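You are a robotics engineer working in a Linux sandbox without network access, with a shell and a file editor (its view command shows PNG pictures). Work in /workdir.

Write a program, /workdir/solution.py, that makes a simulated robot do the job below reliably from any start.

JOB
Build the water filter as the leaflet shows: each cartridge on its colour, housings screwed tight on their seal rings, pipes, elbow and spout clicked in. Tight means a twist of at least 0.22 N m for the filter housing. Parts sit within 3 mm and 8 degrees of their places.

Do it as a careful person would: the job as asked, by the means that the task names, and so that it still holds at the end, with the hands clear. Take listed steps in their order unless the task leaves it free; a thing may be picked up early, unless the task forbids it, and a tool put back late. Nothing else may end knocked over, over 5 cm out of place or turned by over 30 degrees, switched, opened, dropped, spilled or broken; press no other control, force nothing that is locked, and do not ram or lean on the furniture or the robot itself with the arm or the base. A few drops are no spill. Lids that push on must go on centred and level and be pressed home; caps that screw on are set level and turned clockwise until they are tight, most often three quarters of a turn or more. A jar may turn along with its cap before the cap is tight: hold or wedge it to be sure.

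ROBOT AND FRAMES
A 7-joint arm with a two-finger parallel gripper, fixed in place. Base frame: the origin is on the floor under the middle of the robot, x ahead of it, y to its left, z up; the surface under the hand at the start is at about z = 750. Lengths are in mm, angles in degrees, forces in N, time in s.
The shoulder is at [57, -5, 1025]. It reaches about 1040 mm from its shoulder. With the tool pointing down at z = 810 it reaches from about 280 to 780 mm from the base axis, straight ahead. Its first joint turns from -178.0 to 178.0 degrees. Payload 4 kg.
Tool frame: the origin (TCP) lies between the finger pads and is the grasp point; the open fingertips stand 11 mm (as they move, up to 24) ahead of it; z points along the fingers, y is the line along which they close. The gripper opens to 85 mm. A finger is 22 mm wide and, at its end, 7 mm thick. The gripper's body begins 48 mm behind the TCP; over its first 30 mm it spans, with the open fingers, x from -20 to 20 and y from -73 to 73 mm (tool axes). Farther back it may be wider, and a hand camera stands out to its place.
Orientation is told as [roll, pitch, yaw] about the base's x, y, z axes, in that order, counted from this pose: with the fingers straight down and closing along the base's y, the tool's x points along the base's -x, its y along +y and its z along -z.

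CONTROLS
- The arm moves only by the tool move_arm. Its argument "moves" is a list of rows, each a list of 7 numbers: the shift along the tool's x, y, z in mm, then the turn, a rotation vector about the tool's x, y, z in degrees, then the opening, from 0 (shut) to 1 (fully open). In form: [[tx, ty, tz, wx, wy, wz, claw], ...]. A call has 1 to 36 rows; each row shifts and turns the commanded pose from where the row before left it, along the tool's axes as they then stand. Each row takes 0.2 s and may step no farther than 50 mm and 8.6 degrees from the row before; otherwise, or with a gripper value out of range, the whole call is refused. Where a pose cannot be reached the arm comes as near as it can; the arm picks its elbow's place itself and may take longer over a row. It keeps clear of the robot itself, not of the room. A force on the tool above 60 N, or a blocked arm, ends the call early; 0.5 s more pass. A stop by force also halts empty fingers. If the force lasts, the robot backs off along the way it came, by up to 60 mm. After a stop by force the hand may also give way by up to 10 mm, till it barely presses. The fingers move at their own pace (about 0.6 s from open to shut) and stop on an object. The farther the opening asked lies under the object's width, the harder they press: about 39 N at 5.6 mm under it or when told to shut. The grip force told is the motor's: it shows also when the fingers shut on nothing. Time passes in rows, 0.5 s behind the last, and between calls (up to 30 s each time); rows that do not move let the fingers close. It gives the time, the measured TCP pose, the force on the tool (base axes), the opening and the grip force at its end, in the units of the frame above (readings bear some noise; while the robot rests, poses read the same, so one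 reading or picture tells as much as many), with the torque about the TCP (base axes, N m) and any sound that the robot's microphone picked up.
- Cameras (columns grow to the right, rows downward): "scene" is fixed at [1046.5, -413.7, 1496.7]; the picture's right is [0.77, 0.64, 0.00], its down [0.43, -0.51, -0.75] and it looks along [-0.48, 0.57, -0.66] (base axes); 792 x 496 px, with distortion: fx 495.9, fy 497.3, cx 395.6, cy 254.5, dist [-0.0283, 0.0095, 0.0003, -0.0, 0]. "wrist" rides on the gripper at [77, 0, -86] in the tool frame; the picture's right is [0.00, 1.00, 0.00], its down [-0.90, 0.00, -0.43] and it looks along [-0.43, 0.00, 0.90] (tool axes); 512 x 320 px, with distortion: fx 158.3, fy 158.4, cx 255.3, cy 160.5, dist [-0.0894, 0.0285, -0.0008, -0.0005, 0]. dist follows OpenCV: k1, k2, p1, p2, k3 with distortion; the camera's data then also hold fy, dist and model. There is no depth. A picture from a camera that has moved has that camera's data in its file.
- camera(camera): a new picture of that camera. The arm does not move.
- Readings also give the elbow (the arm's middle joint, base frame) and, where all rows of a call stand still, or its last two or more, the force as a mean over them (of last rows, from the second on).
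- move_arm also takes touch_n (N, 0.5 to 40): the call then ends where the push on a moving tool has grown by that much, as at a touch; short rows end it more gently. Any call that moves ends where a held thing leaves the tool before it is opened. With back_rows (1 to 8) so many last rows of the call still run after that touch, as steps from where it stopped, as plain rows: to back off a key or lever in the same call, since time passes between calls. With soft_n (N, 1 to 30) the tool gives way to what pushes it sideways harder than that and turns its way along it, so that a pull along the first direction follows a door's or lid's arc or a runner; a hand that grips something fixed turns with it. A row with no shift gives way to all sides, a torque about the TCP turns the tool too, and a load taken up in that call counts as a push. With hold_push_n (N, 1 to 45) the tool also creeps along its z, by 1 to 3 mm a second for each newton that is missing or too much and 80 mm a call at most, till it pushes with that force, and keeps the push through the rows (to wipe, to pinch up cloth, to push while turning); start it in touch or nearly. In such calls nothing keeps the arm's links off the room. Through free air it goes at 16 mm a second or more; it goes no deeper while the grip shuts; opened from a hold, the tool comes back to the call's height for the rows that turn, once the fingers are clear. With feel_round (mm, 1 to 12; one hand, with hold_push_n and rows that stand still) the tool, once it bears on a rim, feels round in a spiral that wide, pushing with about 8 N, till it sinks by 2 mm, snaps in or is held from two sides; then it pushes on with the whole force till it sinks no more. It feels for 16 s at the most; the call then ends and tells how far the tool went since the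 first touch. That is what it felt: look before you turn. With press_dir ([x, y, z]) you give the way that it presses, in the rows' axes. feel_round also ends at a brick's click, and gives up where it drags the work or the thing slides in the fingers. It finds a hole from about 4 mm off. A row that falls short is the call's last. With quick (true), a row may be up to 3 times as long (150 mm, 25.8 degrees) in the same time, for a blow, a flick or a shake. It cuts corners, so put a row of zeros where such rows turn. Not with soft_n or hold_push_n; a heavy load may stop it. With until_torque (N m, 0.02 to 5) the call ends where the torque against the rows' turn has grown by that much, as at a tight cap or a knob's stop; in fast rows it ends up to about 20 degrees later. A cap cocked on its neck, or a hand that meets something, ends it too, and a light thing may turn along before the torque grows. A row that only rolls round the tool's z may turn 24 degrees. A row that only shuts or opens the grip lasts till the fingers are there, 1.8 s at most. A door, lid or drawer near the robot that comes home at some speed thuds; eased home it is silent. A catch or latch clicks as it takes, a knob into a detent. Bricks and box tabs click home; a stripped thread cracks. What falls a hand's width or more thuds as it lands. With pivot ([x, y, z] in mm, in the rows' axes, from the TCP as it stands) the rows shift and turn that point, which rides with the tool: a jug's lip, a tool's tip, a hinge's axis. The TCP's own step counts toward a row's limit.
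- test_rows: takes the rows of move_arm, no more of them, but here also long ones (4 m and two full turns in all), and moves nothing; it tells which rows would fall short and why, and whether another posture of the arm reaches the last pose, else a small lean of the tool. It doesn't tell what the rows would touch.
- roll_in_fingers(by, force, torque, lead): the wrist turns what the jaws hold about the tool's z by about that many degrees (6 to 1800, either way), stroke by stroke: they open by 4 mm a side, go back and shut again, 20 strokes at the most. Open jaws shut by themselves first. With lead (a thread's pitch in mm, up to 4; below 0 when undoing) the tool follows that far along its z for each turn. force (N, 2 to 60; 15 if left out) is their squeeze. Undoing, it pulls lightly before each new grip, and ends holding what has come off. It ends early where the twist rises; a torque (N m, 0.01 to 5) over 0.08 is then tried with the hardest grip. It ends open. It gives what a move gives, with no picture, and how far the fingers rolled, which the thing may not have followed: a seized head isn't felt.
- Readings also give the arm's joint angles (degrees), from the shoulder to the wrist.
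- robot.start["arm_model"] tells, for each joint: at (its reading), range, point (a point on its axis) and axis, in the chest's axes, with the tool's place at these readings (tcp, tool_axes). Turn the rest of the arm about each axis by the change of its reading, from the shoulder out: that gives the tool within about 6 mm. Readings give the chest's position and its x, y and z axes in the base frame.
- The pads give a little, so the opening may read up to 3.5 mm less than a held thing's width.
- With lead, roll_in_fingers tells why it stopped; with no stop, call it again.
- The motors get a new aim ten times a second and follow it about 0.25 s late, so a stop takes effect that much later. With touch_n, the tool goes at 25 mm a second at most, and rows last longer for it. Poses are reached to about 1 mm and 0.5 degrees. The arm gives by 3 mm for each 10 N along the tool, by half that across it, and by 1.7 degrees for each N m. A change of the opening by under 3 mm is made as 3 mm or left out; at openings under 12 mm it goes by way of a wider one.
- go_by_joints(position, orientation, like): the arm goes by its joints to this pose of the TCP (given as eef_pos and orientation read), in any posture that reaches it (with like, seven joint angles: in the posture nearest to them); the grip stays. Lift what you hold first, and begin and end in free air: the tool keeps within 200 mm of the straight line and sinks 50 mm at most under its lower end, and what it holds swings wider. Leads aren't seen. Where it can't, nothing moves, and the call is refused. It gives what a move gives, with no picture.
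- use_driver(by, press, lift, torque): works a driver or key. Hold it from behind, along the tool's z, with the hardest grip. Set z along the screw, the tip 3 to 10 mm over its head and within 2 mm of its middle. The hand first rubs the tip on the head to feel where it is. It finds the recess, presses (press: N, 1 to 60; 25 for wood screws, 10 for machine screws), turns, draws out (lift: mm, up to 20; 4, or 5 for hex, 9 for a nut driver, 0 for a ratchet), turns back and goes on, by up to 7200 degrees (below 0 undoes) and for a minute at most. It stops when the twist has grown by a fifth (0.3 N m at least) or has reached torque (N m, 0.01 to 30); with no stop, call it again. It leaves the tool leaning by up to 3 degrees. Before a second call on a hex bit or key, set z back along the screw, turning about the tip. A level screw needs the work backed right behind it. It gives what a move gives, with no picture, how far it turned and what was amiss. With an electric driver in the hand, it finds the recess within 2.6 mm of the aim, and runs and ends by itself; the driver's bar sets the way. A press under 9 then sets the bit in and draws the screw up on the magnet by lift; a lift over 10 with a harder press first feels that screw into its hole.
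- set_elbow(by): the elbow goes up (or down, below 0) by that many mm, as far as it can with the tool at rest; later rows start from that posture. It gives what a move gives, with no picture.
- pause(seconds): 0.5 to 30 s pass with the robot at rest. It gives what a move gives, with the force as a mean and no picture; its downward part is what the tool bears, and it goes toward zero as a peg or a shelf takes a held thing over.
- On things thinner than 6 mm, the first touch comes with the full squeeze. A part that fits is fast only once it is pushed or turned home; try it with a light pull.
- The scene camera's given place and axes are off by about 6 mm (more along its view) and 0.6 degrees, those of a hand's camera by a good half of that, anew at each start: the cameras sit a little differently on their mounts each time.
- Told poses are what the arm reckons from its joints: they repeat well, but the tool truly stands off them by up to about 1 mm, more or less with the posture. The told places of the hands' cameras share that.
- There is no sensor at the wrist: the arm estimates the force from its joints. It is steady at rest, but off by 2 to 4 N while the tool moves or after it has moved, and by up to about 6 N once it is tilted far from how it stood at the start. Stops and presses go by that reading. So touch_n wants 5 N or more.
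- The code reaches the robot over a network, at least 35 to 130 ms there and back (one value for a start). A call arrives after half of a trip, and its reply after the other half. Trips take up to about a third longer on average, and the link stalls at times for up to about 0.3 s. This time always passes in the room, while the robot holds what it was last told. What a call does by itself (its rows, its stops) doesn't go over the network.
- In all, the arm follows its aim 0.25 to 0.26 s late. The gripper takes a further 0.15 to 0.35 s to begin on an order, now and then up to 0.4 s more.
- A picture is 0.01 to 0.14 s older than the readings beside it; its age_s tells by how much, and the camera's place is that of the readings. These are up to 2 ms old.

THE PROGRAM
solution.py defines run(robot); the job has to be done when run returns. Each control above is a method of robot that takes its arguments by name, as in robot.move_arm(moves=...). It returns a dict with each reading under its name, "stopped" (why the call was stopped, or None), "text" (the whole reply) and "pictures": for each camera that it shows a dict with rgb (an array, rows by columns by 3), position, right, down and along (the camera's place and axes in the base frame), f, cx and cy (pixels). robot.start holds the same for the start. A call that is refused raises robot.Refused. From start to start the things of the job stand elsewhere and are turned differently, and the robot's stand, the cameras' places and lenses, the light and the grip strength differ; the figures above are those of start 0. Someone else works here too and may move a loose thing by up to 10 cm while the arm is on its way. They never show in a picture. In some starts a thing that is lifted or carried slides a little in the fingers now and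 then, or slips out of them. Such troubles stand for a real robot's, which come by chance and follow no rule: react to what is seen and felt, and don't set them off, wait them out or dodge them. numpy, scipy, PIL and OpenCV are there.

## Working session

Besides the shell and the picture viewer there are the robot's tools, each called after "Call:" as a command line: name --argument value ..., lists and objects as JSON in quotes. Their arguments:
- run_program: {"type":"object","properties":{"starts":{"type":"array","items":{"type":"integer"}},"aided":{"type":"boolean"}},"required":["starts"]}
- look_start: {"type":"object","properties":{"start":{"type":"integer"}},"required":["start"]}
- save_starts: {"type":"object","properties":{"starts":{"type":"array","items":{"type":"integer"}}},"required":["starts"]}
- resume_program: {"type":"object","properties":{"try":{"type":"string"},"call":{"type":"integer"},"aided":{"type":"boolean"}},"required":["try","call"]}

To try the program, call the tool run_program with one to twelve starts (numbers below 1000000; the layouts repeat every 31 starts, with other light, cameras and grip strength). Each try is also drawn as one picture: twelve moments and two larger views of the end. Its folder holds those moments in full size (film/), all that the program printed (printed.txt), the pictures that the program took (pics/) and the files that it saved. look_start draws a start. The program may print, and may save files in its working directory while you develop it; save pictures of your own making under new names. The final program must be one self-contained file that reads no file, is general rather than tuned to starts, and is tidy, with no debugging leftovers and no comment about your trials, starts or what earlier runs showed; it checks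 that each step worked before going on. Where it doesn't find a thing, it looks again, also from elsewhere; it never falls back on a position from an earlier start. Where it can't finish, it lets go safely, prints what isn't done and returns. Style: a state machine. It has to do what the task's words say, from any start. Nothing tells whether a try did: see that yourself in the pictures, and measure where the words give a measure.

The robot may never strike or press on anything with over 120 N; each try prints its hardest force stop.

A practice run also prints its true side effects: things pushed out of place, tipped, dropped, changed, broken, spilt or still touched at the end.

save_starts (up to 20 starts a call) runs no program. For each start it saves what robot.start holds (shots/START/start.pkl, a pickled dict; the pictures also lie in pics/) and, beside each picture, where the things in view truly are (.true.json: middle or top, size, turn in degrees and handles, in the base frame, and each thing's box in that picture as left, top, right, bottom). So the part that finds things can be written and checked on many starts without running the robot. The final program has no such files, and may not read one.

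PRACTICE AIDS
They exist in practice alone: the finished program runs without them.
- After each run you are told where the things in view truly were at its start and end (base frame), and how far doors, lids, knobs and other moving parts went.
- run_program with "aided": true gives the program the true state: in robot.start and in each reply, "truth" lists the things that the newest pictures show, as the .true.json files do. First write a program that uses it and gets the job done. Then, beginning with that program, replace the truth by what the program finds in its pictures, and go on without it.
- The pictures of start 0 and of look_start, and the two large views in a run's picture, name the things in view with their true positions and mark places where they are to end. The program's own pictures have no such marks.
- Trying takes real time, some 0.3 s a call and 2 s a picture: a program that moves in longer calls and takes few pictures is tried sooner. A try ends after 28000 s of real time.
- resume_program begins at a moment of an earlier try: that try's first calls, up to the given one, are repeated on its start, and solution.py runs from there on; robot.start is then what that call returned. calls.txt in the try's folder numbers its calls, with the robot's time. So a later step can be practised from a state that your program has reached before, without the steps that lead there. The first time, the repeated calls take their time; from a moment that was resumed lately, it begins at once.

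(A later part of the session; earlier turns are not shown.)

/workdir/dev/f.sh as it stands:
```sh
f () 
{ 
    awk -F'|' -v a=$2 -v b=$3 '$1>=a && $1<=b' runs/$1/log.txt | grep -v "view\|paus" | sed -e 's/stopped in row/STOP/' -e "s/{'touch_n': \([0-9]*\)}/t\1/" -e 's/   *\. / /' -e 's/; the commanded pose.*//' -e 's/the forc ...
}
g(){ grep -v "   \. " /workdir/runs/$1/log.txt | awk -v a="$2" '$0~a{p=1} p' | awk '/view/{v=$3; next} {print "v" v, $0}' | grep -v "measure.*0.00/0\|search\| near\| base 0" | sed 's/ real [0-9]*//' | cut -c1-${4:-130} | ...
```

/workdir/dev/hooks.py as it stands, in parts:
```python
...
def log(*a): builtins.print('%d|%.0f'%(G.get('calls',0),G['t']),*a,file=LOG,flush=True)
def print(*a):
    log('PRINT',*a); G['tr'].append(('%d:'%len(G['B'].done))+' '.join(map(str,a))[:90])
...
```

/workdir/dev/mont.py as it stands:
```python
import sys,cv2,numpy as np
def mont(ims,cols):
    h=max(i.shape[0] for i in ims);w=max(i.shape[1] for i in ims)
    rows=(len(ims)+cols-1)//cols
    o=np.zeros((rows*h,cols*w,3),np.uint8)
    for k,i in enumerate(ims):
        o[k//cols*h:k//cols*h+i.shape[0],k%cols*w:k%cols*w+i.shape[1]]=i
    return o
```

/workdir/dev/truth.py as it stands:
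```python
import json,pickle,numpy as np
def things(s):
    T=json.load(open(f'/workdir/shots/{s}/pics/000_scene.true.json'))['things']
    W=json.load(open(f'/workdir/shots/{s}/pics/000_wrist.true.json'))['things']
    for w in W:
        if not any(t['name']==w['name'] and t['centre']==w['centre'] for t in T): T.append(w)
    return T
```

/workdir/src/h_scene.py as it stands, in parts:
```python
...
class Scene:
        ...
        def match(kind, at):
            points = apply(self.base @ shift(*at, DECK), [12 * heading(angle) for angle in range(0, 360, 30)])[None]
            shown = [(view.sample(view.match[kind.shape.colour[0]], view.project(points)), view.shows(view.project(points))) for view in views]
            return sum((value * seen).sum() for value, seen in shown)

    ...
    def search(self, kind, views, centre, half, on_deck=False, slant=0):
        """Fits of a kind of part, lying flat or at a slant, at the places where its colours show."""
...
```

```bash
cd /workdir && . dev/f.sh; f 032_start24801 206 262 120; python3 dev/lv.py 4 032_start24801:42:45 032_start24801:43:45 032_start24801:44:45 032_start24801:45:45 032_start24801:46:45 032_start24801:47:45 032_start24801:48:45 032_start24801:49:45
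```

```text
206 move 6 t15 p [770.7 268.1 856.3] F [-2.3 1.5 -0.6] Mz -0.23 w 37.2   
206 SEAT 2 elbow real 416
208  inhand 0.83/91    [-0.4 0.1 0.1 -0.0 0.6 0.5]
208  base 0.86/126 [0.35, 0.48, -0.15, -0.21, -0.11, -0.05]
209 move 2 t9 p [771.4 269.0 850.7] F [-1.5 3.2 -1.2] Mz -0.37 w 37.2   
211  inhand 0.86/91    [-0.5 0.1 0.2 0.1 -0.0 1.0]
211  base 0.87/116 [0.03, 0.49, 0.0, 0.06, -0.06, 0.09]
212 move 2 t9 p [771.0 269.9 845.7] F [-1.2 2.0 0.8] Mz -0.15 w 37.2   
214 move 3  p [771.2 269.7 842.5] F [-0.2 2.2 1.3] Mz -0.20 w 37.2   
215 move 3  p [771.5 269.8 841.4] F [0.2 1.7 3.4] Mz -0.16 w 37.2   
216 move 3  p [771.3 269.7 841.4] F [0.7 1.7 6.1] Mz -0.11 w 37.2   
217 move 3  p [771.3 269.7 841.3] F [-0.7 1.0 9.3] Mz -0.09 w 37.2   
218 move 3  p [771.5 269.7 841.2] F [-1.3 1.1 12.0] Mz -0.10 w 37.2   
219 move 16  p [772.4 270.8 840.5] F [-1.1 1.0 11.5] Mz -0.23 w 37.2   
220 move 16  p [772.6 271.0 840.2] F [2.1 -0.2 8.8] Mz 0.13 w 37.2   
221 move 3  p [772.7 271.1 840.0] F [0.9 -0.6 11.7] Mz 0.16 w 37.2   
222 move 4  p [773.6 271.4 839.9] F [0.3 0.5 8.9] Mz 0.08 w 37.2   
223 move 3  p [773.6 271.4 839.9] F [1.8 1.4 5.6] Mz 0.06 w 37.2   
224 move 3  p [773.6 271.3 839.9] F [2.6 1.9 3.5] Mz 0.06 w 37.2   
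225 move 1 t11 p [772.9 269.5 840.7] F [0.7 2.1 2.0] Mz -0.06 w 37.2   
227  inhand 0.64/91 loose 0.83   [-0.5 0.1 0.2 0.1 -0.0 1.0]
227  base 0.86/101 [0.03, -0.02, 0.11, -0.02, 0.01, -0.04]
228 move 2 t9 p [773.0 270.6 844.9] F [1.5 0.3 -2.8] Mz -0.07 w 37.2   
230 move 3  p [773.0 270.7 841.9] F [0.9 0.1 -0.9] Mz -0.11 w 37.2   
231 move 3  p [773.6 271.1 840.6] F [0.3 1.1 1.7] Mz -0.08 w 37.2   
232 move 3  p [773.3 271.0 840.6] F [2.9 1.7 3.8] Mz -0.08 w 37.2   
233 move 3  p [773.2 270.9 840.5] F [1.5 1.2 7.0] Mz -0.06 w 37.2   
234 move 16  p [773.3 270.7 840.5] F [2.0 2.2 6.6] Mz -0.02 w 37.2   
235 move 16  p [773.3 271.1 840.5] F [0.6 1.0 7.3] Mz -0.10 w 37.2   
236 move 4  p [773.4 271.3 840.6] F [0.8 1.2 3.9] Mz -0.09 w 37.2   
237 move 3  p [772.2 271.4 840.8] F [0.6 0.6 2.2] Mz -0.08 w 37.2   
238 move 3  p [771.9 271.3 842.7] F [0.4 1.5 1.4] Mz -0.11 w 37.2   
239 move 3  p [772.3 271.4 843.9] F [-0.1 0.9 1.3] Mz 0.01 w 37.2   
240 move 2 t11 p [772.5 272.2 851.3] F [0.0 -0.4 -0.8] Mz -0.05 w 37.2   
242  inhand 0.82/89    [-0.6 -0.1 -0.8 -0.6 1.9 -2.1]
242  base 0.89/119 [-0.06, 0.07, -0.18, -0.01, 0.02, -0.04]
243 move 3 t9 p [769.5 268.4 843.9] F [-0.3 1.3 0.5] Mz -0.18 w 37.2   
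245 move 3  p [768.9 267.0 840.7] F [-0.5 1.3 1.7] Mz -0.21 w 37.2   
246 move 3  p [769.0 267.0 840.5] F [-1.8 1.1 4.2] Mz -0.19 w 37.2   
247 move 3  p [768.9 267.0 840.5] F [-2.1 0.7 7.2] Mz -0.22 w 37.2   
248 move 3  p [768.8 267.0 840.4] F [-1.1 0.8 8.2] Mz -0.24 w 37.2   
249 move 3  p [768.8 267.0 840.3] F [-2.4 0.0 11.4] Mz -0.24 w 37.2   
250 move 16  p [770.1 268.4 840.0] F [1.1 2.1 10.0] Mz -0.12 w 37.2   
251 move 16  p [770.4 268.4 839.9] F [1.2 0.9 8.9] Mz -0.10 w 37.2   
252 move 3  p [770.3 268.3 839.8] F [1.3 1.8 10.2] Mz -0.12 w 37.2   
253 move 4  p [770.8 268.7 839.8] F [-1.0 0.9 7.9] Mz -0.13 w 37.2   
254 move 3  p [770.7 268.7 839.8] F [2.6 2.5 4.1] Mz -0.17 w 37.2   
255 move 3  p [770.8 268.7 839.8] F [1.4 2.5 3.8] Mz -0.10 w 37.2   
256 move 3  p [770.8 268.8 839.9] F [1.0 1.9 3.1] Mz -0.12 w 37.2   
257 move 1 t11 p [770.3 268.5 840.0] F [2.4 2.8 1.6] Mz -0.11 w 37.2   
259  inhand 0.73/90 loose 0.80   [-0.6 -0.1 -0.8 -0.6 1.9 -2.1]
259  base 0.90/101 [0.12, 0.12, 0.04, -0.03, -0.09, 0.04]
260 move 2 t9 p [769.0 271.1 842.3] F [0.8 1.3 -2.3] Mz -0.03 w 37.2   
262 move 3  p [769.5 271.7 839.8] F [0.5 1.6 -0.7] Mz -0.07 w 37.2   
```

View /workdir/dev/z.png

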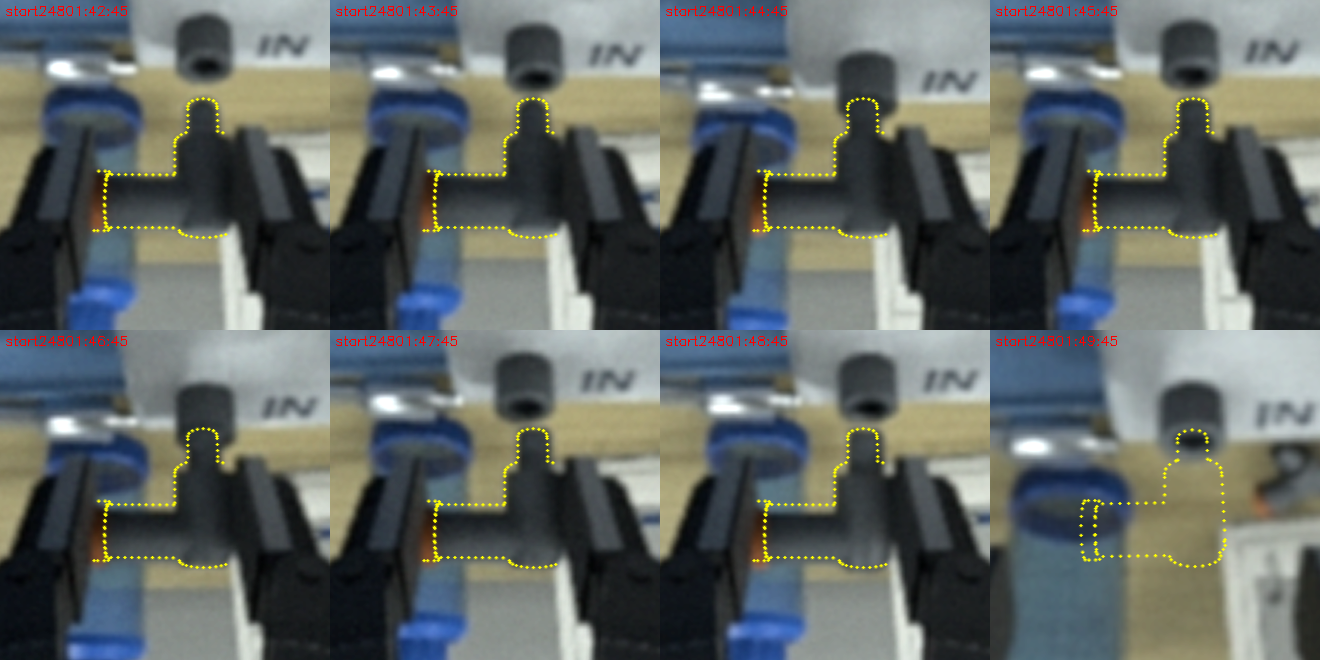

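```bash
cd /workdir && . dev/f.sh; f 032_start24801 262 315 120; for r in 023_start125 026_start187; do echo $r; grep -n "SEAT 2\|CHECK 2" runs/$r/log.txt | head -4; done
```

```text
262 move 3  p [769.5 271.7 839.8] F [0.5 1.6 -0.7] Mz -0.07 w 37.2   
263 move 3  p [769.7 271.8 839.9] F [-0.8 0.8 2.6] Mz 0.00 w 37.2   
264 move 3  p [769.6 271.7 839.8] F [-0.1 0.9 5.1] Mz 0.02 w 37.2   
265 move 3  p [769.4 271.5 839.7] F [0.9 1.3 7.1] Mz -0.02 w 37.2   
266 move 16  p [770.0 271.8 839.4] F [0.5 2.2 8.3] Mz -0.11 w 37.2   
267 move 16  p [770.2 271.7 839.0] F [0.9 1.6 8.1] Mz -0.17 w 37.2   
268 move 4  p [770.4 271.8 839.1] F [0.1 1.9 4.2] Mz -0.19 w 37.2   
269 move 3  p [769.6 270.8 839.7] F [0.1 1.9 2.0] Mz -0.05 w 37.2   
270 move 3  p [768.8 270.8 840.1] F [0.7 1.3 0.9] Mz -0.10 w 37.2   
271 move 3  p [769.0 271.0 840.8] F [-1.1 0.5 -0.3] Mz -0.14 w 37.2   
272 move 2 t11 p [769.5 272.3 849.6] F [-1.4 0.2 -1.1] Mz -0.01 w 37.2   
274  inhand 0.76/89 loose 0.80   [-0.6 -0.1 -0.8 -0.6 1.9 -2.1]
274  base 0.83/115 [0.11, -0.08, 0.18, 0.02, 0.09, -0.09]
275 move 2 t9 p [770.6 266.9 844.3] F [-1.2 -0.6 1.1] Mz -0.12 w 37.2   
277 move 3  p [770.6 267.1 841.5] F [-1.7 -0.9 3.7] Mz -0.18 w 37.2   
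278 move 3  p [769.7 267.1 839.9] F [-0.7 0.0 4.7] Mz 0.03 w 37.2   
279 move 3  p [769.7 267.1 839.9] F [-2.5 -1.1 8.0] Mz 0.05 w 37.2   
280 move 3  p [769.7 267.0 839.7] F [-1.6 -0.7 10.3] Mz 0.02 w 37.2   
281 move 16  p [770.2 267.3 839.4] F [1.2 1.7 8.3] Mz -0.15 w 37.2   
282 move 3  p [770.6 267.6 839.5] F [-1.0 0.5 11.5] Mz -0.08 w 37.2   
283 move 16  p [771.0 267.7 838.8] F [2.0 2.9 9.0] Mz -0.15 w 37.2   
284 move 3  p [771.3 267.9 838.6] F [1.0 2.8 11.8] Mz -0.13 w 37.2   
285 move 4  p [772.4 268.6 838.5] F [0.0 1.5 7.7] Mz -0.05 w 37.2   
286 move 3  p [772.4 268.7 838.5] F [1.5 2.2 4.5] Mz -0.08 w 37.2   
287 move 3  p [772.4 268.8 838.6] F [1.1 1.4 3.7] Mz -0.06 w 37.2   
288 move 3 t11 p [771.7 268.2 849.9] F [-0.3 1.6 -1.2] Mz -0.18 w 37.2   
290  inhand 0.71/89 loose 0.79   [-0.6 -0.1 -0.8 -0.6 1.9 -2.1]
290  base 0.84/115 [-0.18, 0.21, -0.16, 0.01, -0.05, -0.02]
291 move 3 t9 p [773.3 272.5 843.9] F [-1.3 1.1 0.5] Mz -0.11 w 37.2   
293 move 3  p [773.6 272.5 841.2] F [-1.7 2.3 1.7] Mz -0.30 w 37.2   
294 move 3  p [773.6 272.2 838.1] F [-1.7 1.7 1.3] Mz -0.22 w 37.2   
295 move 3  p [773.7 273.0 837.8] F [-1.4 1.2 4.1] Mz -0.20 w 37.2   
296 move 3  p [773.7 273.0 837.8] F [-0.9 1.8 5.7] Mz -0.20 w 37.2   
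297 move 3  p [773.7 273.1 837.6] F [-0.7 1.8 8.2] Mz -0.18 w 37.2   
298 move 3  p [774.3 273.6 837.0] F [-0.6 2.8 10.4] Mz -0.15 w 37.2   
299 move 16  p [775.2 274.3 835.9] F [4.2 3.1 8.8] Mz -0.17 w 37.2   
300 move 3  p [775.5 274.6 835.5] F [3.3 2.8 11.5] Mz -0.18 w 37.2   
301 move 16  p [776.7 275.3 834.4] F [6.1 3.6 8.8] Mz -0.17 w 37.2   
302 move 3  p [777.4 275.9 833.5] F [4.1 2.5 11.7] Mz -0.17 w 37.2   
303 move 3  p [778.6 277.3 830.7] F [7.1 4.3 11.5] Mz -0.19 w 37.2   
304 move 3  p [779.2 278.0 829.7] F [6.0 4.5 13.8] Mz -0.20 w 37.2   
305 move 3  p [779.8 278.3 828.7] F [5.5 4.0 15.1] Mz -0.07 w 36.7   
306 move 3  p [779.8 278.2 828.6] F [2.8 2.6 18.6] Mz 0.00 w 36.7   
307 move 3  p [779.9 278.2 828.6] F [1.0 1.8 21.9] Mz 0.03 w 36.7   
308 move 3  p [779.9 278.1 828.5] F [0.2 2.1 24.8] Mz 0.06 w 36.7   
309 move 6  p [780.2 278.4 828.5] F [-1.4 0.8 14.8] Mz 0.05 w 36.7   
310 move 4  p [780.1 278.5 828.6] F [1.8 2.4 7.3] Mz -0.02 w 36.7   
311 move 3  p [780.2 278.5 828.7] F [2.3 3.2 4.5] Mz -0.02 w 36.7   
312 move 3  p [780.2 278.5 828.7] F [2.0 2.5 3.6] Mz -0.02 w 36.7   
313 move 1  p [780.1 278.4 828.5] F [1.2 -0.2 0.1] Mz 0.00 w 56.3   
314 move 4  p [760.3 262.8 866.6] F [-0.8 0.0 -1.0] Mz -0.11 w 56.3   
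314 CHECK 2 elbow real 827
023_start125
272:204|309 SEAT 2 elbow real 497
298:225|331 CHECK 2 elbow real 550
026_start187
269:201|329 SEAT 2 elbow real 417
295:222|352 CHECK 2 elbow real 456
```

```bash
cd /workdir
cp -r src src_ctx13; cat dev/lib.py | head -40; cat > dev/t33.py <<'E'
import glob,re,numpy as np
for f in sorted(glob.glob('/workdir/runs/02[2-9]*/log.txt')+glob.glob('/workdir/runs/03*/log.txt')):
    L=[l for l in open(f) if '   . ' not in l]; st=None; v=None
    for i,l in enumerate(L):
        m=re.match(r'\d+\|\d+ ([A-Z_]+) \d',l)
        if m: st=m[1]
        if ' view ' in l: v=l.split()[-1]
        m=re.search(r'measure (elbow|pipe) ([\d.]+)/\d+ .* at \[(.*?)\] up \[(.*?)\]',l)
        if m and st=='PICK':
            u=np.array(eval(m[4])); t=np.degrees(np.arccos(min(1,max(abs(u[1]),abs(u[2]))/np.linalg.norm(u))))
            if 0.8<t: print(f.split('/')[3],v,m[1],m[2],m[3],'%.1f'%t,m[4])
E
python3 dev/t33.py | awk '{print}' | head -100; grep -c "" /dev/null; cat runs/02[2-9]*/log.txt runs/03*/log.txt | grep -c "PICK [0-9]* \(elbow\|pipe\)"
```

```text
import glob,sys,pickle,json,time
sys.path.insert(0,'/workdir/dev')
for f in sorted(glob.glob('/workdir/src/[a-z]_*.py')): exec(compile(open(f).read(),f,'exec'))
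from mont import mont
from truth import things
np.set_printoptions(precision=2,suppress=True,linewidth=200)
def overlay(view,items,target,half,n=400,edges=(),gain=1.4):
    """undistorted crop aimed at target with model contours (items: list of (shape,T))"""
    P=view.pose; z=unit(target-P[:3,3]); x=unit(P[:3,0]-z*(z@P[:3,0])); y=np.cross(z,x)
    g=np.linspace(-half,half,n); G=target+g[None,:,None]*x+g[:,None,None]*y
    uv=view.project(G).astype(np.float32)
    im=cv2.convertScaleAbs(cv2.remap(np.ascontiguousarray(view.rgb[:,:,::-1]),uv,None,cv2.INTER_CUBIC),alpha=gain*150/np.exp(view.white[2]))
    D=np.linalg.norm(target-P[:3,3])
    def dot(r,c):
        q=np.c_[r@x,r@y]/(r@z)[:,None]*D; q=(q+half)/(2*half)*(n-1)
        for u in q:
            if abs(u).max()<5000: cv2.circle(im,(int(u[0]*16),int(u[1]*16)),16,c,-1,cv2.LINE_AA,4)
    for sh,T in items:
        pts=visible_contours(view,sh,T)[0]
        if len(pts): dot(apply(T,pts)-P[:3,3],(0,255,255))
    for e in edges:
        if len(e.pixels): dot(view.rays(e.pixels),(0,0,255))
    return im
def tpose(t,z=None):
    c=np.array(t['centre'],float)
    if z is not None: c[2]=z
    return shift(c)@turn(Z,t['yaw'])
def hand_mask_rough(v):
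    v.free[186:]=0; v.free[186:255,205:305]=1
def mkview(d,white=None):
    v=View(dict(right=d['told'][:3,0],down=d['told'][:3,1],along=d['told'][:3,2],position=d['told'][:3,3],f=d['focus'][0],fy=d['focus'][1],cx=d['centre'][0],cy=d['centre'][1],dist=d['lens'],rgb=d['rgb']),[] if white is None else [white]*3)
    v.pose=d['pose']; v.tool=d['tool']; v.width=d['width']; v.name=d.get('name'); v.d=d; mask_hand(v,v.tool,v.width); return v
class FakeEye(Eye):
    def __init__(s): s.correction=np.eye(4)
    def place(s,v): v.pose=v.told@s.correction
def recal(V,cal,B0):
    e=FakeEye(); B=e.calibrate(cal,B0)
    for v in V: e.place(v)
    return B,e.correction
022_start124 27 pipe 0.94 535.1 577.5 769.8 1.3 -0.01, 0.02, 1.0
022_start124 42 elbow 0.85 375.9 466.3 762.8 3.7 0.04, 1.0, 0.05
022_start129 27 pipe 0.91 185.1 271.5 758.2 4.0 0.0, 1.0, 0.07
022_start129 40 elbow 0.85 303.6 631.1 765.3 10.7 0.04, 0.98, -0.18
022_start129 45 elbow 0.93 64.8 624.5 758.2 5.3 0.07, 1.0, 0.06
022_start138 45 pipe 0.90 289.8 347.0 767.2 11.3 0.19, 0.98, -0.05
022_start138 46 pipe 0.89 289.8 346.8 767.3 12.3 -0.21, -0.98, -0.04
022_start148 27 pipe 0.95 499.8 580.1 771.4 7.8 -0.13, 0.04, 0.99
022_start148 35 elbow 0.79 304.3 465.5 765.8 35.3 -0.01, 0.82, -0.58
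023_start125 27 pipe 0.99 331.1 662.8 771.1 6.9 -0.12, 0.01, 0.99
023_start127 27 pipe 0.92 444.0 559.3 764.2 19.4 0.33, 0.94, 0.01
023_start127 40 elbow 0.86 396.8 164.3 764.1 4.5 0.05, 1.0, -0.06
023_start132 19 pipe 0.97 485.0 518.3 774.9 4.0 0.07, 0.0, 1.0
023_start132 27 pipe 0.94 279.8 329.8 771.2 7.5 -0.12, 0.05, 0.99
023_start132 40 elbow 0.79 400.2 467.9 763.1 4.0 0.0, 1.0, 0.07
023_start133 19 pipe 0.95 526.4 485.1 771.4 6.4 -0.11, 0.01, 0.99
023_start133 27 pipe 0.96 482.7 531.0 771.3 7.5 -0.13, -0.0, 0.99
023_start140 19 pipe 0.93 263.9 350.6 771.2 7.1 -0.12, 0.03, 0.99
023_start140 37 elbow 0.89 363.9 568.7 764.2 38.9 -0.63, 0.78, 0.01
023_start140 42 elbow 0.87 150.0 507.3 758.0 7.7 0.03, 0.99, 0.13
023_start141 27 pipe 0.94 367.7 178.3 771.3 7.0 -0.12, 0.02, 0.99
023_start141 35 elbow 0.86 331.4 454.3 763.0 28.9 -0.48, 0.87, -0.01
023_start141 40 elbow 0.92 220.8 511.1 757.6 5.4 0.05, 1.0, 0.08
023_start145 35 elbow 0.73 297.8 382.0 763.0 5.4 0.03, 1.0, 0.09
023_start150 32 pipe 0.96 116.2 516.0 765.5 32.9 -0.12, 0.84, 0.53
023_start150 45 elbow 0.92 43.0 627.3 757.7 4.4 0.03, 1.0, 0.07
024_start158 27 pipe 0.93 442.6 559.0 764.2 19.3 0.33, 0.94, 0.0
024_start158 42 elbow 0.84 395.5 164.0 765.1 10.5 0.02, 0.98, -0.18
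024_start159 27 pipe 0.92 502.1 515.5 771.2 7.1 -0.12, 0.03, 0.99
024_start159 35 elbow 0.85 318.6 298.7 762.8 4.4 0.03, 1.0, 0.07
024_start159 59 elbow 0.92 165.1 455.5 759.3 5.8 -0.02, 1.0, -0.1
024_start162 19 pipe 0.92 386.8 234.6 771.1 7.8 -0.13, 0.04, 0.99
024_start162 35 elbow 0.75 259.3 561.3 766.4 20.6 -0.35, 0.93, 0.01
024_start165 40 elbow 0.92 232.0 606.8 757.7 4.9 0.05, 1.0, 0.07
024_start166 40 elbow 0.95 70.6 586.1 757.6 4.1 0.04, 1.0, 0.06
024_start167 45 pipe 0.93 373.8 630.5 771.5 6.2 -0.1, 0.04, 0.99
024_start167 55 elbow 0.90 235.6 334.2 765.3 10.2 0.05, 0.98, -0.17
024_start167 60 elbow 0.95 121.6 616.7 757.5 3.8 0.03, 1.0, 0.06
024_start168 40 elbow 0.86 272.2 655.0 765.4 13.5 0.04, 0.97, -0.23
026_start187 27 pipe 0.99 332.2 662.4 771.4 8.1 -0.14, 0.01, 0.99
026_start187 40 elbow 0.92 115.5 635.0 757.6 4.6 0.04, 1.0, 0.07
026_start196 35 elbow 0.82 302.8 237.6 764.1 5.3 -0.02, 1.0, -0.09
026_start196 40 elbow 0.94 234.7 604.2 757.6 4.4 0.03, 1.0, 0.07
026_start201 27 pipe 0.95 389.7 543.2 776.0 3.6 -0.06, 0.02, 1.0
026_start201 35 elbow 0.90 85.1 421.3 758.9 5.1 0.09, -1.0, 0.0
026_start204 19 pipe 0.95 298.0 448.9 774.6 5.4 -0.05, 0.08, 1.0
026_start204 69 elbow 0.87 200.4 817.6 760.2 8.5 -0.11, -0.99, -0.1
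026_start204 74 elbow 0.90 654.9 -151.8 757.7 3.6 0.02, -1.0, 0.06
026_start205 27 pipe 0.91 163.5 426.9 771.3 10.7 -0.12, 0.14, 0.98
026_start206 19 pipe 0.94 399.1 541.1 776.7 0.8 0.01, -0.01, 1.0
026_start206 27 pipe 0.92 203.4 549.6 771.3 7.0 -0.12, 0.02, 0.99
026_start206 35 elbow 0.84 300.6 659.1 764.9 32.0 0.03, 0.85, -0.53
026_start206 48 elbow 0.89 299.9 661.3 763.5 26.1 0.03, 0.9, -0.44
026_start206 53 elbow 0.89 110.0 634.3 757.5 5.4 0.05, 1.0, 0.08
026_start209 40 elbow 0.91 86.5 598.3 757.8 4.9 0.03, 1.0, 0.08
026_start211 35 elbow 0.85 403.5 262.6 764.1 5.9 0.02, 0.99, -0.1
026_start214 19 pipe 0.94 472.8 617.8 771.3 7.3 -0.12, 0.04, 0.99
026_start214 29 pipe 0.89 380.6 695.4 771.3 6.7 -0.11, 0.04, 0.99
026_start214 39 elbow 0.92 302.2 615.6 767.3 19.3 0.32, 0.94, 0.08
026_start215 45 elbow 0.93 228.4 669.0 757.6 3.7 0.04, 1.0, 0.05
026_start216 27 pipe 0.86 247.0 216.9 771.3 7.8 -0.13, 0.04, 0.99
026_start216 40 elbow 0.82 334.8 346.4 762.8 5.4 0.03, 1.0, 0.09
030_start12470 19 pipe 0.94 484.1 518.2 774.7 3.5 -0.06, 0.01, 1.0
030_start12470 35 pipe 0.94 278.5 329.7 771.4 7.0 -0.11, 0.05, 0.99
030_start12477 35 pipe 0.95 390.4 543.2 775.8 3.1 -0.05, 0.02, 1.0
030_start12477 43 pipe 0.86 295.2 447.2 764.5 6.4 0.01, 0.99, -0.11
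030_start12477 59 pipe 0.96 225.7 578.6 766.6 38.1 0.01, 0.79, -0.62
030_start12477 85 elbow 0.94 85.5 421.8 758.9 5.1 0.09, -1.0, -0.0
030_start12485 78 elbow 0.87 174.1 529.6 758.7 1.3 -0.01, 1.0, 0.02
030_start6269 36 pipe 0.90 461.9 557.6 770.0 40.5 -0.01, 0.76, 0.65
031_start218 27 pipe 0.99 331.4 662.6 771.3 7.6 -0.13, 0.02, 0.99
031_start218 40 elbow 0.94 117.3 634.6 757.6 4.6 0.04, 1.0, 0.07
031_start220 27 pipe 0.93 442.7 559.0 764.7 20.0 0.34, 0.94, -0.03
031_start220 42 elbow 0.85 396.0 163.9 764.2 6.0 0.03, 0.99, -0.1
031_start221 27 pipe 0.93 502.1 514.6 771.1 7.1 -0.12, 0.03, 0.99
031_start224 19 pipe 0.95 386.8 233.7 771.2 7.3 -0.12, 0.04, 0.99
031_start224 35 elbow 0.75 260.2 560.9 766.5 19.6 -0.33, 0.94, 0.06
031_start227 45 elbow 0.92 207.2 541.9 757.5 3.8 0.03, 1.0, 0.06
031_start230 35 elbow 0.90 271.5 654.3 765.7 12.7 0.01, 0.98, -0.22
031_start230 49 elbow 0.89 272.2 651.2 767.4 16.3 -0.08, 0.96, -0.27
031_start233 19 pipe 0.96 264.0 350.4 771.3 7.3 -0.12, 0.04, 0.99
031_start233 37 elbow 0.96 364.4 568.7 764.3 38.9 -0.63, 0.78, 0.02
031_start233 42 elbow 0.57 148.3 507.6 758.0 3.4 0.0, 1.0, 0.06
031_start233 47 elbow 0.94 205.4 482.1 757.7 5.6 0.04, 1.0, 0.09
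031_start235 19 pipe 0.95 297.1 449.2 774.4 6.2 -0.04, 0.1, 0.99
031_start238 35 elbow 0.84 297.4 381.9 764.4 5.4 -0.05, 1.0, -0.08
031_start243 32 pipe 0.94 116.4 515.6 765.4 32.5 -0.13, 0.84, 0.52
031_start243 45 elbow 0.92 44.6 628.4 757.5 5.4 0.05, 1.0, 0.08
031_start245 19 pipe 0.94 472.0 618.2 771.4 7.0 -0.11, 0.05, 0.99
031_start245 29 pipe 0.91 379.8 695.8 771.5 6.7 -0.11, 0.04, 0.99
031_start245 39 elbow 0.90 302.6 615.6 767.6 19.7 0.33, 0.94, 0.07
032_start12470 19 pipe 0.97 484.1 518.2 774.8 4.0 0.07, -0.01, 1.0
032_start12470 35 pipe 0.95 278.8 330.0 771.2 7.3 -0.12, 0.04, 0.99
032_start12470 107 pipe 0.71 587.9 322.9 810.2 0.8 -0.01, -0.01, 1.0
032_start12470 115 elbow 0.85 349.1 488.7 762.8 4.9 0.03, 1.0, 0.08
032_start24801 27 pipe 0.99 330.5 663.2 771.4 8.1 -0.14, 0.02, 0.99
032_start24801 40 elbow 0.95 113.4 635.4 757.5 5.9 0.05, 0.99, 0.09
032_start24801 65 elbow 0.85 820.4 383.9 759.5 5.8 -0.06, 0.99, -0.08
032_start24801 83 elbow 0.90 685.5 540.4 766.8 43.0 0.03, -0.73, -0.68
032_start24802 43 pipe 0.96 588.8 367.7 763.4 23.5 0.0, 0.92, -0.4
0
294
```

```bash
cd /workdir && cat dev/t32.py; python3 dev/t32.py 022 023 024 026 030 031 032 | cut -c1-200 | head -70
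```

```text
# in-hand corrections at the seat, attempts per seat
import re,glob,collections,numpy as np,sys
R=collections.defaultdict(list); A=collections.defaultdict(list)
for f in sorted(sum((glob.glob(f'/workdir/runs/{p}*/log.txt') for p in sys.argv[1:]),[])):
    L=open(f).read()
    for m in re.finditer(r'\|(\d+) SEAT \d+ ([a-z ]+) real(.*?)\|(\d+) ([A-Z_]{4,}) ',L,re.S):
        V=[np.array(x.split(),float) for x in re.findall(r'inhand.*\[(.*)\]',m[3])]
        A[m[2]].append((len(V)-(2 if m[2]=='housing' else 1),f.split('/')[3][9:]))
        R[m[2]]+=[(np.linalg.norm(v[:3]),np.linalg.norm(v[3:5])) for v in V[:2]]
for k in A: print(k,len(A[k]),'retries',[a for a in A[k] if a[0]>1],np.round(np.percentile(R[k],[50,90,100],axis=0).T,1).tolist())
pipe 115 retries [(11, '24814')] [[0.3, 0.6, 1.1], [1.2, 2.1, 3.9]]
elbow 57 retries [(2, '127'), (2, '206'), (2, '220'), (2, '243'), (6, '24801'), (11, '24815'), (11, '24815')] [[0.2, 0.5, 1.2], [0.3, 1.3, 3.5]]
seal ring 158 retries [] [[0.3, 0.5, 1.3], [0.6, 1.2, 4.4]]
sediment cartridge 51 retries [(3, '145'), (2, '6269'), (4, '218')] [[0.5, 0.9, 2.4], [0.5, 2.3, 6.0]]
carbon cartridge 54 retries [(7, '145'), (7, '145'), (7, '145'), (2, '157'), (2, '196'), (2, '211'), (2, '220'), (7, '238'), (3, '24805')] [[0.2, 0.7, 3.8], [0.5, 3.5, 6.3]]
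mineral cartridge 49 retries [] [[0.1, 0.5, 3.0], [0.1, 0.3, 0.5]]
housing 147 retries [(2, '148'), (2, '148'), (2, '148'), (2, '132'), (3, '140'), (2, '145'), (3, '158'), (2, '168'), (2, '206'), (2, '213'), (2, '238'), (2, '238'), (5, '24809'), (5, '24812'), (2, '24
spout 57 retries [(2, '124'), (2, '129'), (2, '138'), (3, '140'), (7, '140'), (2, '140'), (3, '157'), (2, '159'), (2, '211'), (2, '214'), (2, '227'), (2, '238'), (2, '244'), (8, '24805')] [[0.0, 0.0, 
```

```bash
cd /workdir && . dev/f.sh; g 032_start24814 "NEXT_STEP 0" 400 150 | grep -v "atseat" | sed -n 1,75p | cut -c1-140
```

```text
v 49|71 NEXT_STEP 0 pipe
v 49|71 LOCATE 0 pipe
v18 56|108  measure pipe 0.95/152 moved [0.0 -0.6 -0.1] at [423.0 600.9 773.3] up [0.0, -0.0, 1.0]
v18 56|108 PLAN 0 pipe
v18 56|108  plan pipe seat yaw -180 cost 0.4 w56 gc0.0 lean 0>0 r 734>627
v18 56|108 PICK 0 pipe
v19 61|118  measure pipe 0.95/257 moved [0.4 -0.2 0.1] at [423.4 600.7 773.3] up [0.0, -0.0, 1.0]
v19 66|126 CARRY 0 pipe
v20 68|127  inhand 0.96/109    [0.4 -0.1 -1.2 0.6 -1.2 -0.0]
v20 71|135 SEAT 0 pipe
v21 73|136  inhand 0.92/110    [0.2 0.0 0.0 -0.2 1.8 -0.0]
v22 76|139  inhand 0.91/111    [0.1 0.1 0.1 -0.2 1.7 0.2]
v22 90|156 CHECK 0 pipe
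v24 96|161 NEXT_STEP 1 pipe
v24 96|161 LOCATE 1 pipe
v26 103|169  measure pipe 0.92/221 moved [0.5 0.7 -0.8] at [290.0 345.6 767.1] up [0.2, 0.98, 0.09]
v26 103|169 PLAN 1 pipe
v26 103|169  plan pipe seat yaw 0 cost 6.0 w56 gc0.6 lean 27>59 r 460>630
v26 103|169 PICK 1 pipe
v27 108|189  measure pipe 0.89/360 moved [-0.0 0.9 -0.3] at [290.0 346.5 766.8] up [0.19, 0.98, -0.03]
v27 108|189 PLAN 1 pipe
v27 108|189  plan pipe park cost 5.8 w37 gc1.4 lean 15>15 r 441>599
v27 108|189 PICK 1 pipe
v28 114|206  measure pipe 0.85/508 moved [0.0 -0.6 0.2] at [290.0 345.9 767.0] up [-0.22, -0.98, 0.01]
v28 119|214 CARRY 1 pipe
v29 121|215  inhand 0.87/168    [0.3 -0.3 0.3 -0.3 0.4 -0.3]
v29 124|228 SET_DOWN 1 pipe
v30 126|229  inhand 0.95/188    [-0.3 -0.2 0.2 -0.5 -0.6 -0.1]
v30 136|241 LOCATE 1 pipe
v32 144|250  measure pipe 0.89/199 moved [-0.8 0.1 0.1] at [91.4 604.0 757.7] up [0.0, 1.0, 0.0]
v32 144|250 PLAN 1 pipe
v32 144|250  plan pipe seat yaw 0 cost 3.6 w56 gc1.1 lean 44>44 r 603>629
v32 144|250 PICK 1 pipe
v33 149|266  measure pipe 0.89/355 moved [-0.4 -0.3 -0.1] at [91.0 603.8 757.6] up [-0.0, 1.0, -0.0]
v33 154|274 CARRY 1 pipe
v34 156|275  inhand 0.87/176    [0.5 -0.0 0.9 0.4 1.1 0.3]
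v34 159|287 SEAT 1 pipe
v35 161|288  inhand 0.86/177    [0.3 -0.1 -0.5 0.5 0.1 0.5]
v36 164|292  inhand 0.80/178 loose 0.80   [0.3 -0.1 -0.5 0.5 0.1 0.5]
v37 178|314  inhand 0.76/181 loose 0.80   [0.3 -0.1 -0.5 0.5 0.1 0.5]
v38 192|335  inhand 0.82/180    [-0.6 -0.2 -1.4 -0.1 -0.9 1.2]
v39 205|355  inhand 0.76/181 loose 0.76   [-0.6 -0.2 -1.4 -0.1 -0.9 1.2]
v40 218|375  inhand 0.80/180    [-0.4 -0.2 -1.8 0.1 -0.8 0.3]
v41 231|395  inhand 0.78/178 loose 0.82   [-0.4 -0.2 -1.8 0.1 -0.8 0.3]
v42 246|418  inhand 0.82/179    [-0.5 -0.1 -2.0 0.5 -0.9 1.1]
v43 259|439  inhand 0.73/163 loose 0.73   [-0.5 -0.1 -2.0 0.5 -0.9 1.1]
v44 272|459  inhand 0.79/179 loose 0.80   [-0.5 -0.1 -2.0 0.5 -0.9 1.1]
v45 285|479  inhand 0.80/181    [-0.6 -0.1 -2.0 0.3 -1.2 1.1]
v46 298|499  inhand 0.80/181 loose 0.82   [-0.6 -0.1 -2.0 0.3 -1.2 1.1]
v46 309|519 PRINT SEAT: the pipe does not go into its seat
v46 309|519 RECOVER 1 pipe
v46 313|536 SET_DOWN 1 pipe
v47 315|537  inhand 0.88/181    [-0.8 -0.0 -2.2 0.4 -1.0 1.6]
v47 325|550 SURVEY 1 pipe
v57 357|591 NEXT_STEP 1 pipe
v57 357|591 LOCATE 1 pipe
v59 364|604  measure pipe 0.89/202 moved [1.3 -0.1 -1.6] at [90.6 603.7 757.7] up [-0.0, 1.0, 0.0]
v59 364|604 PLAN 1 pipe
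v59 364|604  plan pipe seat yaw 0 cost 3.6 w56 gc1.1 lean 44>44 r 602>629
v59 364|604 PICK 1 pipe
v60 369|618  measure pipe 0.89/356 moved [-0.3 -0.1 -0.0] at [90.3 603.6 757.7] up [-0.0, 1.0, -0.0]
v60 374|626 CARRY 1 pipe
v61 376|627  inhand 0.86/173    [0.7 -0.0 0.6 0.2 1.3 0.2]
v61 379|640 SEAT 1 pipe
v62 381|641  inhand 0.83/171    [0.2 -0.1 -0.1 -0.3 0.2 -0.4]
v63 384|643  inhand 0.84/171    [0.2 -0.1 -0.1 -0.0 0.2 -0.1]
v63 400|667 CHECK 1 pipe
v65 406|678 PRESS 1 pipe
v65 422|700 CHECK 1 pipe
v67 428|705 NEXT_STEP 2 elbow
v67 428|705 LOCATE 2 elbow
v69 435|716  measure elbow 0.94/146 moved [0.3 0.5 0.2] at [126.0 536.6 757.8] up [0.02, 1.0, 0.06]
v69 435|716 PLAN 2 elbow
v69 435|716  plan elbow seat yaw -90 cost 7.7 w36 gc1.4 lean 41>44 r 550>631
v69 435|716 PICK 2 elbow
```

```bash
cd /workdir && . dev/f.sh; f 032_start24814 159 206 120; echo; f 032_start24814 379 422 120;  python3 dev/lv.py 4 032_start24814:35:55 032_start24814:36:55 032_start24814:37:55 032_start24814:38:55 032_start24814:62:55 032_start24814:63:55 032_start24814:64:55 032_start24814:65:55
```

```text
159 move 6 t15 p [554.7 295.9 852.6] F [-1.2 -2.1 -0.7] Mz 0.28 w 55.7   
159 SEAT 1 pipe real 378
161  inhand 0.86/177    [0.3 -0.1 -0.5 0.5 0.1 0.5]
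161  base 0.89/138 [-0.53, -0.21, 0.16, -0.13, 0.12, 0.11]
162 move 3 t9 p [555.6 295.6 844.7] F [-1.8 -1.9 -1.1] Mz 0.05 w 55.7   
164  inhand 0.80/178 loose 0.80   [0.3 -0.1 -0.5 0.5 0.1 0.5]
164  base 0.87/112 [0.01, 0.12, 0.04, 0.05, -0.03, -0.04]
165 move 2 t9 p [554.6 296.9 839.8] F [-1.5 -1.8 -0.7] Mz 0.21 w 55.7   
167 move 3  p [554.7 296.8 837.0] F [-1.5 -2.1 -0.3] Mz 0.22 w 55.7   
168 move 3  p [555.6 297.4 835.1] F [-0.7 -1.4 1.8] Mz 0.14 w 55.7   
169 move 3  p [555.9 297.2 834.4] F [-0.8 -1.2 5.3] Mz 0.28 w 55.7   
170 move 3  p [555.8 297.0 834.2] F [-1.2 -2.0 8.4] Mz 0.26 w 55.7   
171 move 16  p [556.0 297.1 833.0] F [3.0 -0.9 5.9] Mz 0.31 w 55.7   
172 move 3  p [556.0 297.0 832.9] F [-0.2 -2.2 11.0] Mz 0.36 w 55.7   
173 move 16  p [556.2 296.6 832.8] F [-1.2 -1.9 11.6] Mz 0.37 w 56.0   
174 move 4  p [556.4 297.8 833.2] F [-0.3 -0.4 3.1] Mz 0.10 w 56.0   
175 move 3  p [556.8 298.5 833.4] F [0.3 0.1 0.5] Mz 0.06 w 56.0   
176 move 3 t11 p [555.7 296.7 845.8] F [-1.2 -1.5 -3.1] Mz -0.08 w 56.0   
178  inhand 0.76/181 loose 0.80   [0.3 -0.1 -0.5 0.5 0.1 0.5]
178  base 0.89/117 [-0.11, -0.56, 0.18, -0.04, 0.01, -0.04]
179 move 2 t9 p [556.2 297.4 839.1] F [-1.7 -1.2 -2.1] Mz 0.06 w 56.0   
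181 move 3  p [556.1 298.0 836.2] F [-1.5 -1.4 -2.8] Mz 0.03 w 56.0   
182 move 3  p [556.3 298.0 833.6] F [-1.1 -1.2 -1.6] Mz 0.10 w 56.0   
183 move 3  p [556.1 297.9 833.2] F [-0.7 -1.4 2.2] Mz 0.16 w 56.0   
184 move 3  p [556.6 298.2 832.7] F [0.6 -0.4 5.4] Mz 0.30 w 56.0   
185 move 3  p [556.6 297.8 832.6] F [-0.7 -1.8 9.5] Mz 0.44 w 56.0   
186 move 16  p [556.5 297.5 832.2] F [-0.9 -3.4 11.5] Mz 0.44 w 56.0   
187 move 16  p [556.6 297.5 832.1] F [-0.8 -2.4 10.9] Mz 0.35 w 56.0   
188 move 4  p [556.8 297.7 832.6] F [-0.1 -1.1 3.2] Mz 0.50 w 56.0   
189 move 3  p [557.3 298.1 833.0] F [1.2 0.1 0.1] Mz 0.13 w 56.0   
190 move 3 t11 p [556.1 298.5 845.3] F [-1.3 -1.4 -1.0] Mz -0.08 w 56.0   
192  inhand 0.82/180    [-0.6 -0.2 -1.4 -0.1 -0.9 1.2]
192  base 0.87/123 [0.1, 0.28, -0.25, 0.02, -0.05, -0.11]
193 move 3 t9 p [553.0 294.7 838.9] F [-1.0 -0.5 -1.1] Mz -0.10 w 56.0   
195 move 3  p [553.4 295.0 835.2] F [-1.1 -0.7 -0.7] Mz 0.16 w 56.0   
196 move 3  p [553.6 295.2 834.8] F [-2.0 -0.9 2.9] Mz 0.09 w 56.0   
197 move 3  p [553.5 295.0 834.7] F [-1.4 -0.4 7.7] Mz -0.04 w 56.0   
198 move 3  p [553.7 294.9 834.6] F [-1.5 -0.9 11.7] Mz -0.02 w 56.0   
199 move 16  p [553.1 294.7 834.5] F [-2.5 -2.0 10.7] Mz 0.10 w 56.0   
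200 move 16  p [553.2 295.0 834.4] F [-2.5 -1.9 12.8] Mz 0.12 w 56.0   
201 move 4  p [553.5 295.2 834.6] F [-1.8 -0.3 2.6] Mz 0.01 w 56.0   
202 move 3  p [553.5 294.8 834.6] F [-1.5 -0.9 1.6] Mz -0.03 w 56.0   
203 move 2 t11 p [552.7 294.0 842.4] F [-1.1 -1.5 -1.2] Mz -0.11 w 56.0   
205  inhand 0.76/181 loose 0.76   [-0.6 -0.2 -1.4 -0.1 -0.9 1.2]
205  base 0.86/111 [-0.11, 0.03, -0.07, 0.06, 0.02, -0.0]
206 move 2 t9 p [554.1 299.7 838.9] F [-1.6 -2.1 -0.1] Mz -0.01 w 56.0   

379 move 6 t15 p [554.9 297.6 850.6] F [-1.8 -0.6 -0.7] Mz -0.03 w 56.0   
379 SEAT 1 pipe real 1026
381  inhand 0.83/171    [0.2 -0.1 -0.1 -0.3 0.2 -0.4]
381  base 0.88/135 [-0.22, -0.18, 0.24, 0.14, 0.0, -0.03]
382 move 2 t9 p [554.6 295.9 846.2] F [-2.5 -1.4 -0.4] Mz -0.17 w 56.0   
384  inhand 0.84/171    [0.2 -0.1 -0.1 -0.0 0.2 -0.1]
384  base 0.87/117 [-0.06, -0.1, 0.25, -0.03, 0.04, 0.16]
385 move 2 t9 p [553.7 296.5 840.2] F [-2.6 -1.5 -0.7] Mz 0.09 w 56.0   
387 move 3  p [553.8 296.7 837.1] F [-2.2 -1.3 -1.0] Mz -0.02 w 56.0   
388 move 3  p [554.6 296.7 835.1] F [-1.1 -0.1 1.0] Mz -0.08 w 56.0   
389 move 3  p [554.5 296.7 834.7] F [-1.7 -1.6 5.7] Mz -0.09 w 56.0   
390 move 3  p [554.6 296.4 834.2] F [-0.1 -0.8 8.7] Mz -0.09 w 56.0   
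391 move 16  p [554.4 296.3 830.7] F [1.2 -0.3 2.7] Mz -0.13 w 56.0   
392 move 3  p [554.3 296.2 830.5] F [-1.5 -1.9 7.7] Mz -0.14 w 56.0   
393 move 3  p [554.2 296.2 830.2] F [-1.5 -2.6 11.9] Mz -0.18 w 56.0   
394 move 3  p [554.0 296.0 829.5] F [-2.4 -2.4 16.5] Mz -0.23 w 56.0   
395 move 3  p [554.1 295.8 829.0] F [-1.5 -2.1 20.0] Mz -0.19 w 56.0   
396 move 3  p [553.9 295.6 828.8] F [-3.0 -3.1 25.1] Mz -0.18 w 56.0   
397 move 6  p [554.4 296.0 829.1] F [-2.2 -1.9 7.1] Mz -0.14 w 56.0   
398 move 3  p [554.9 296.4 829.6] F [-1.1 -0.3 0.2] Mz -0.18 w 56.0   
399 move 1  p [555.3 296.2 828.9] F [-1.8 -1.3 -0.8] Mz 0.03 w 76.4   
400 move 4  p [532.5 273.0 859.4] F [-1.2 -2.5 -1.7] Mz -0.05 w 76.4   
400 CHECK 1 pipe real 1064
403 move 2  p [532.3 273.0 918.3] F [-2.1 -2.1 -0.5] Mz 0.11 w 76.4   
404 move 34  p [568.5 212.3 926.0] F [-0.5 0.8 -1.0] Mz 0.00 w 76.4   
406  base 0.92/264 [0.23, -0.26, -0.64, -0.12, -0.05, -0.18]
406  atseat 0.85/190 [-0.2 -0.2 4.3 0.9 0.2 0.3]
406 PRESS 1 pipe real 1071
407 move 1  p [568.5 212.6 926.0] F [-0.4 0.8 -1.1] Mz 0.03 w 39.5   
408 move 6  p [567.5 308.4 922.2] F [-0.7 -1.1 0.6] Mz 0.09 w 39.5   
409 move 1 t15 p [567.1 308.8 909.7] F [-0.4 -0.1 1.6] Mz 0.10 w 39.5   
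410 move 4 t9 p [566.9 308.0 865.5] F [-1.4 0.1 1.0] Mz -0.06 w 39.5   
411 move 1  p [566.7 308.5 865.6] F [-1.4 0.2 0.8] Mz -0.06 w 33.6   
413 move 1 t9 p [567.5 308.9 864.8] F [-1.2 -0.3 0.4] Mz 0.11 w 33.6   
414 move 3 t7 p [567.8 309.1 858.1] F [-1.5 -0.4 1.0] Mz 0.06 w 33.6 STOP 3: touch
415 move 3  p [567.9 309.1 858.1] F [-2.5 -1.1 4.8] Mz 0.09 w 33.6   
416 move 3  p [567.7 309.1 857.9] F [-2.1 -0.5 8.8] Mz 0.14 w 33.6   
417 move 3  p [567.5 309.2 857.5] F [-1.5 -0.7 12.3] Mz 0.08 w 33.6   
418 move 3  p [567.3 309.0 853.3] F [-0.8 0.2 12.1] Mz 0.14 w 33.6  snap 
419 move 4  p [567.5 309.1 853.4] F [-1.4 0.5 3.8] Mz 0.10 w 33.6   
420 move 1  p [567.7 308.7 852.6] F [-1.0 0.3 3.3] Mz 0.08 w 39.5   
421 move 1  p [567.8 308.7 855.6] F [-0.2 -0.2 -0.4] Mz 0.01 w 39.5   
422 move 3  p [567.5 309.2 900.1] F [-0.7 -0.2 0.9] Mz 0.20 w 39.5   
422 CHECK 1 pipe real 1090
```

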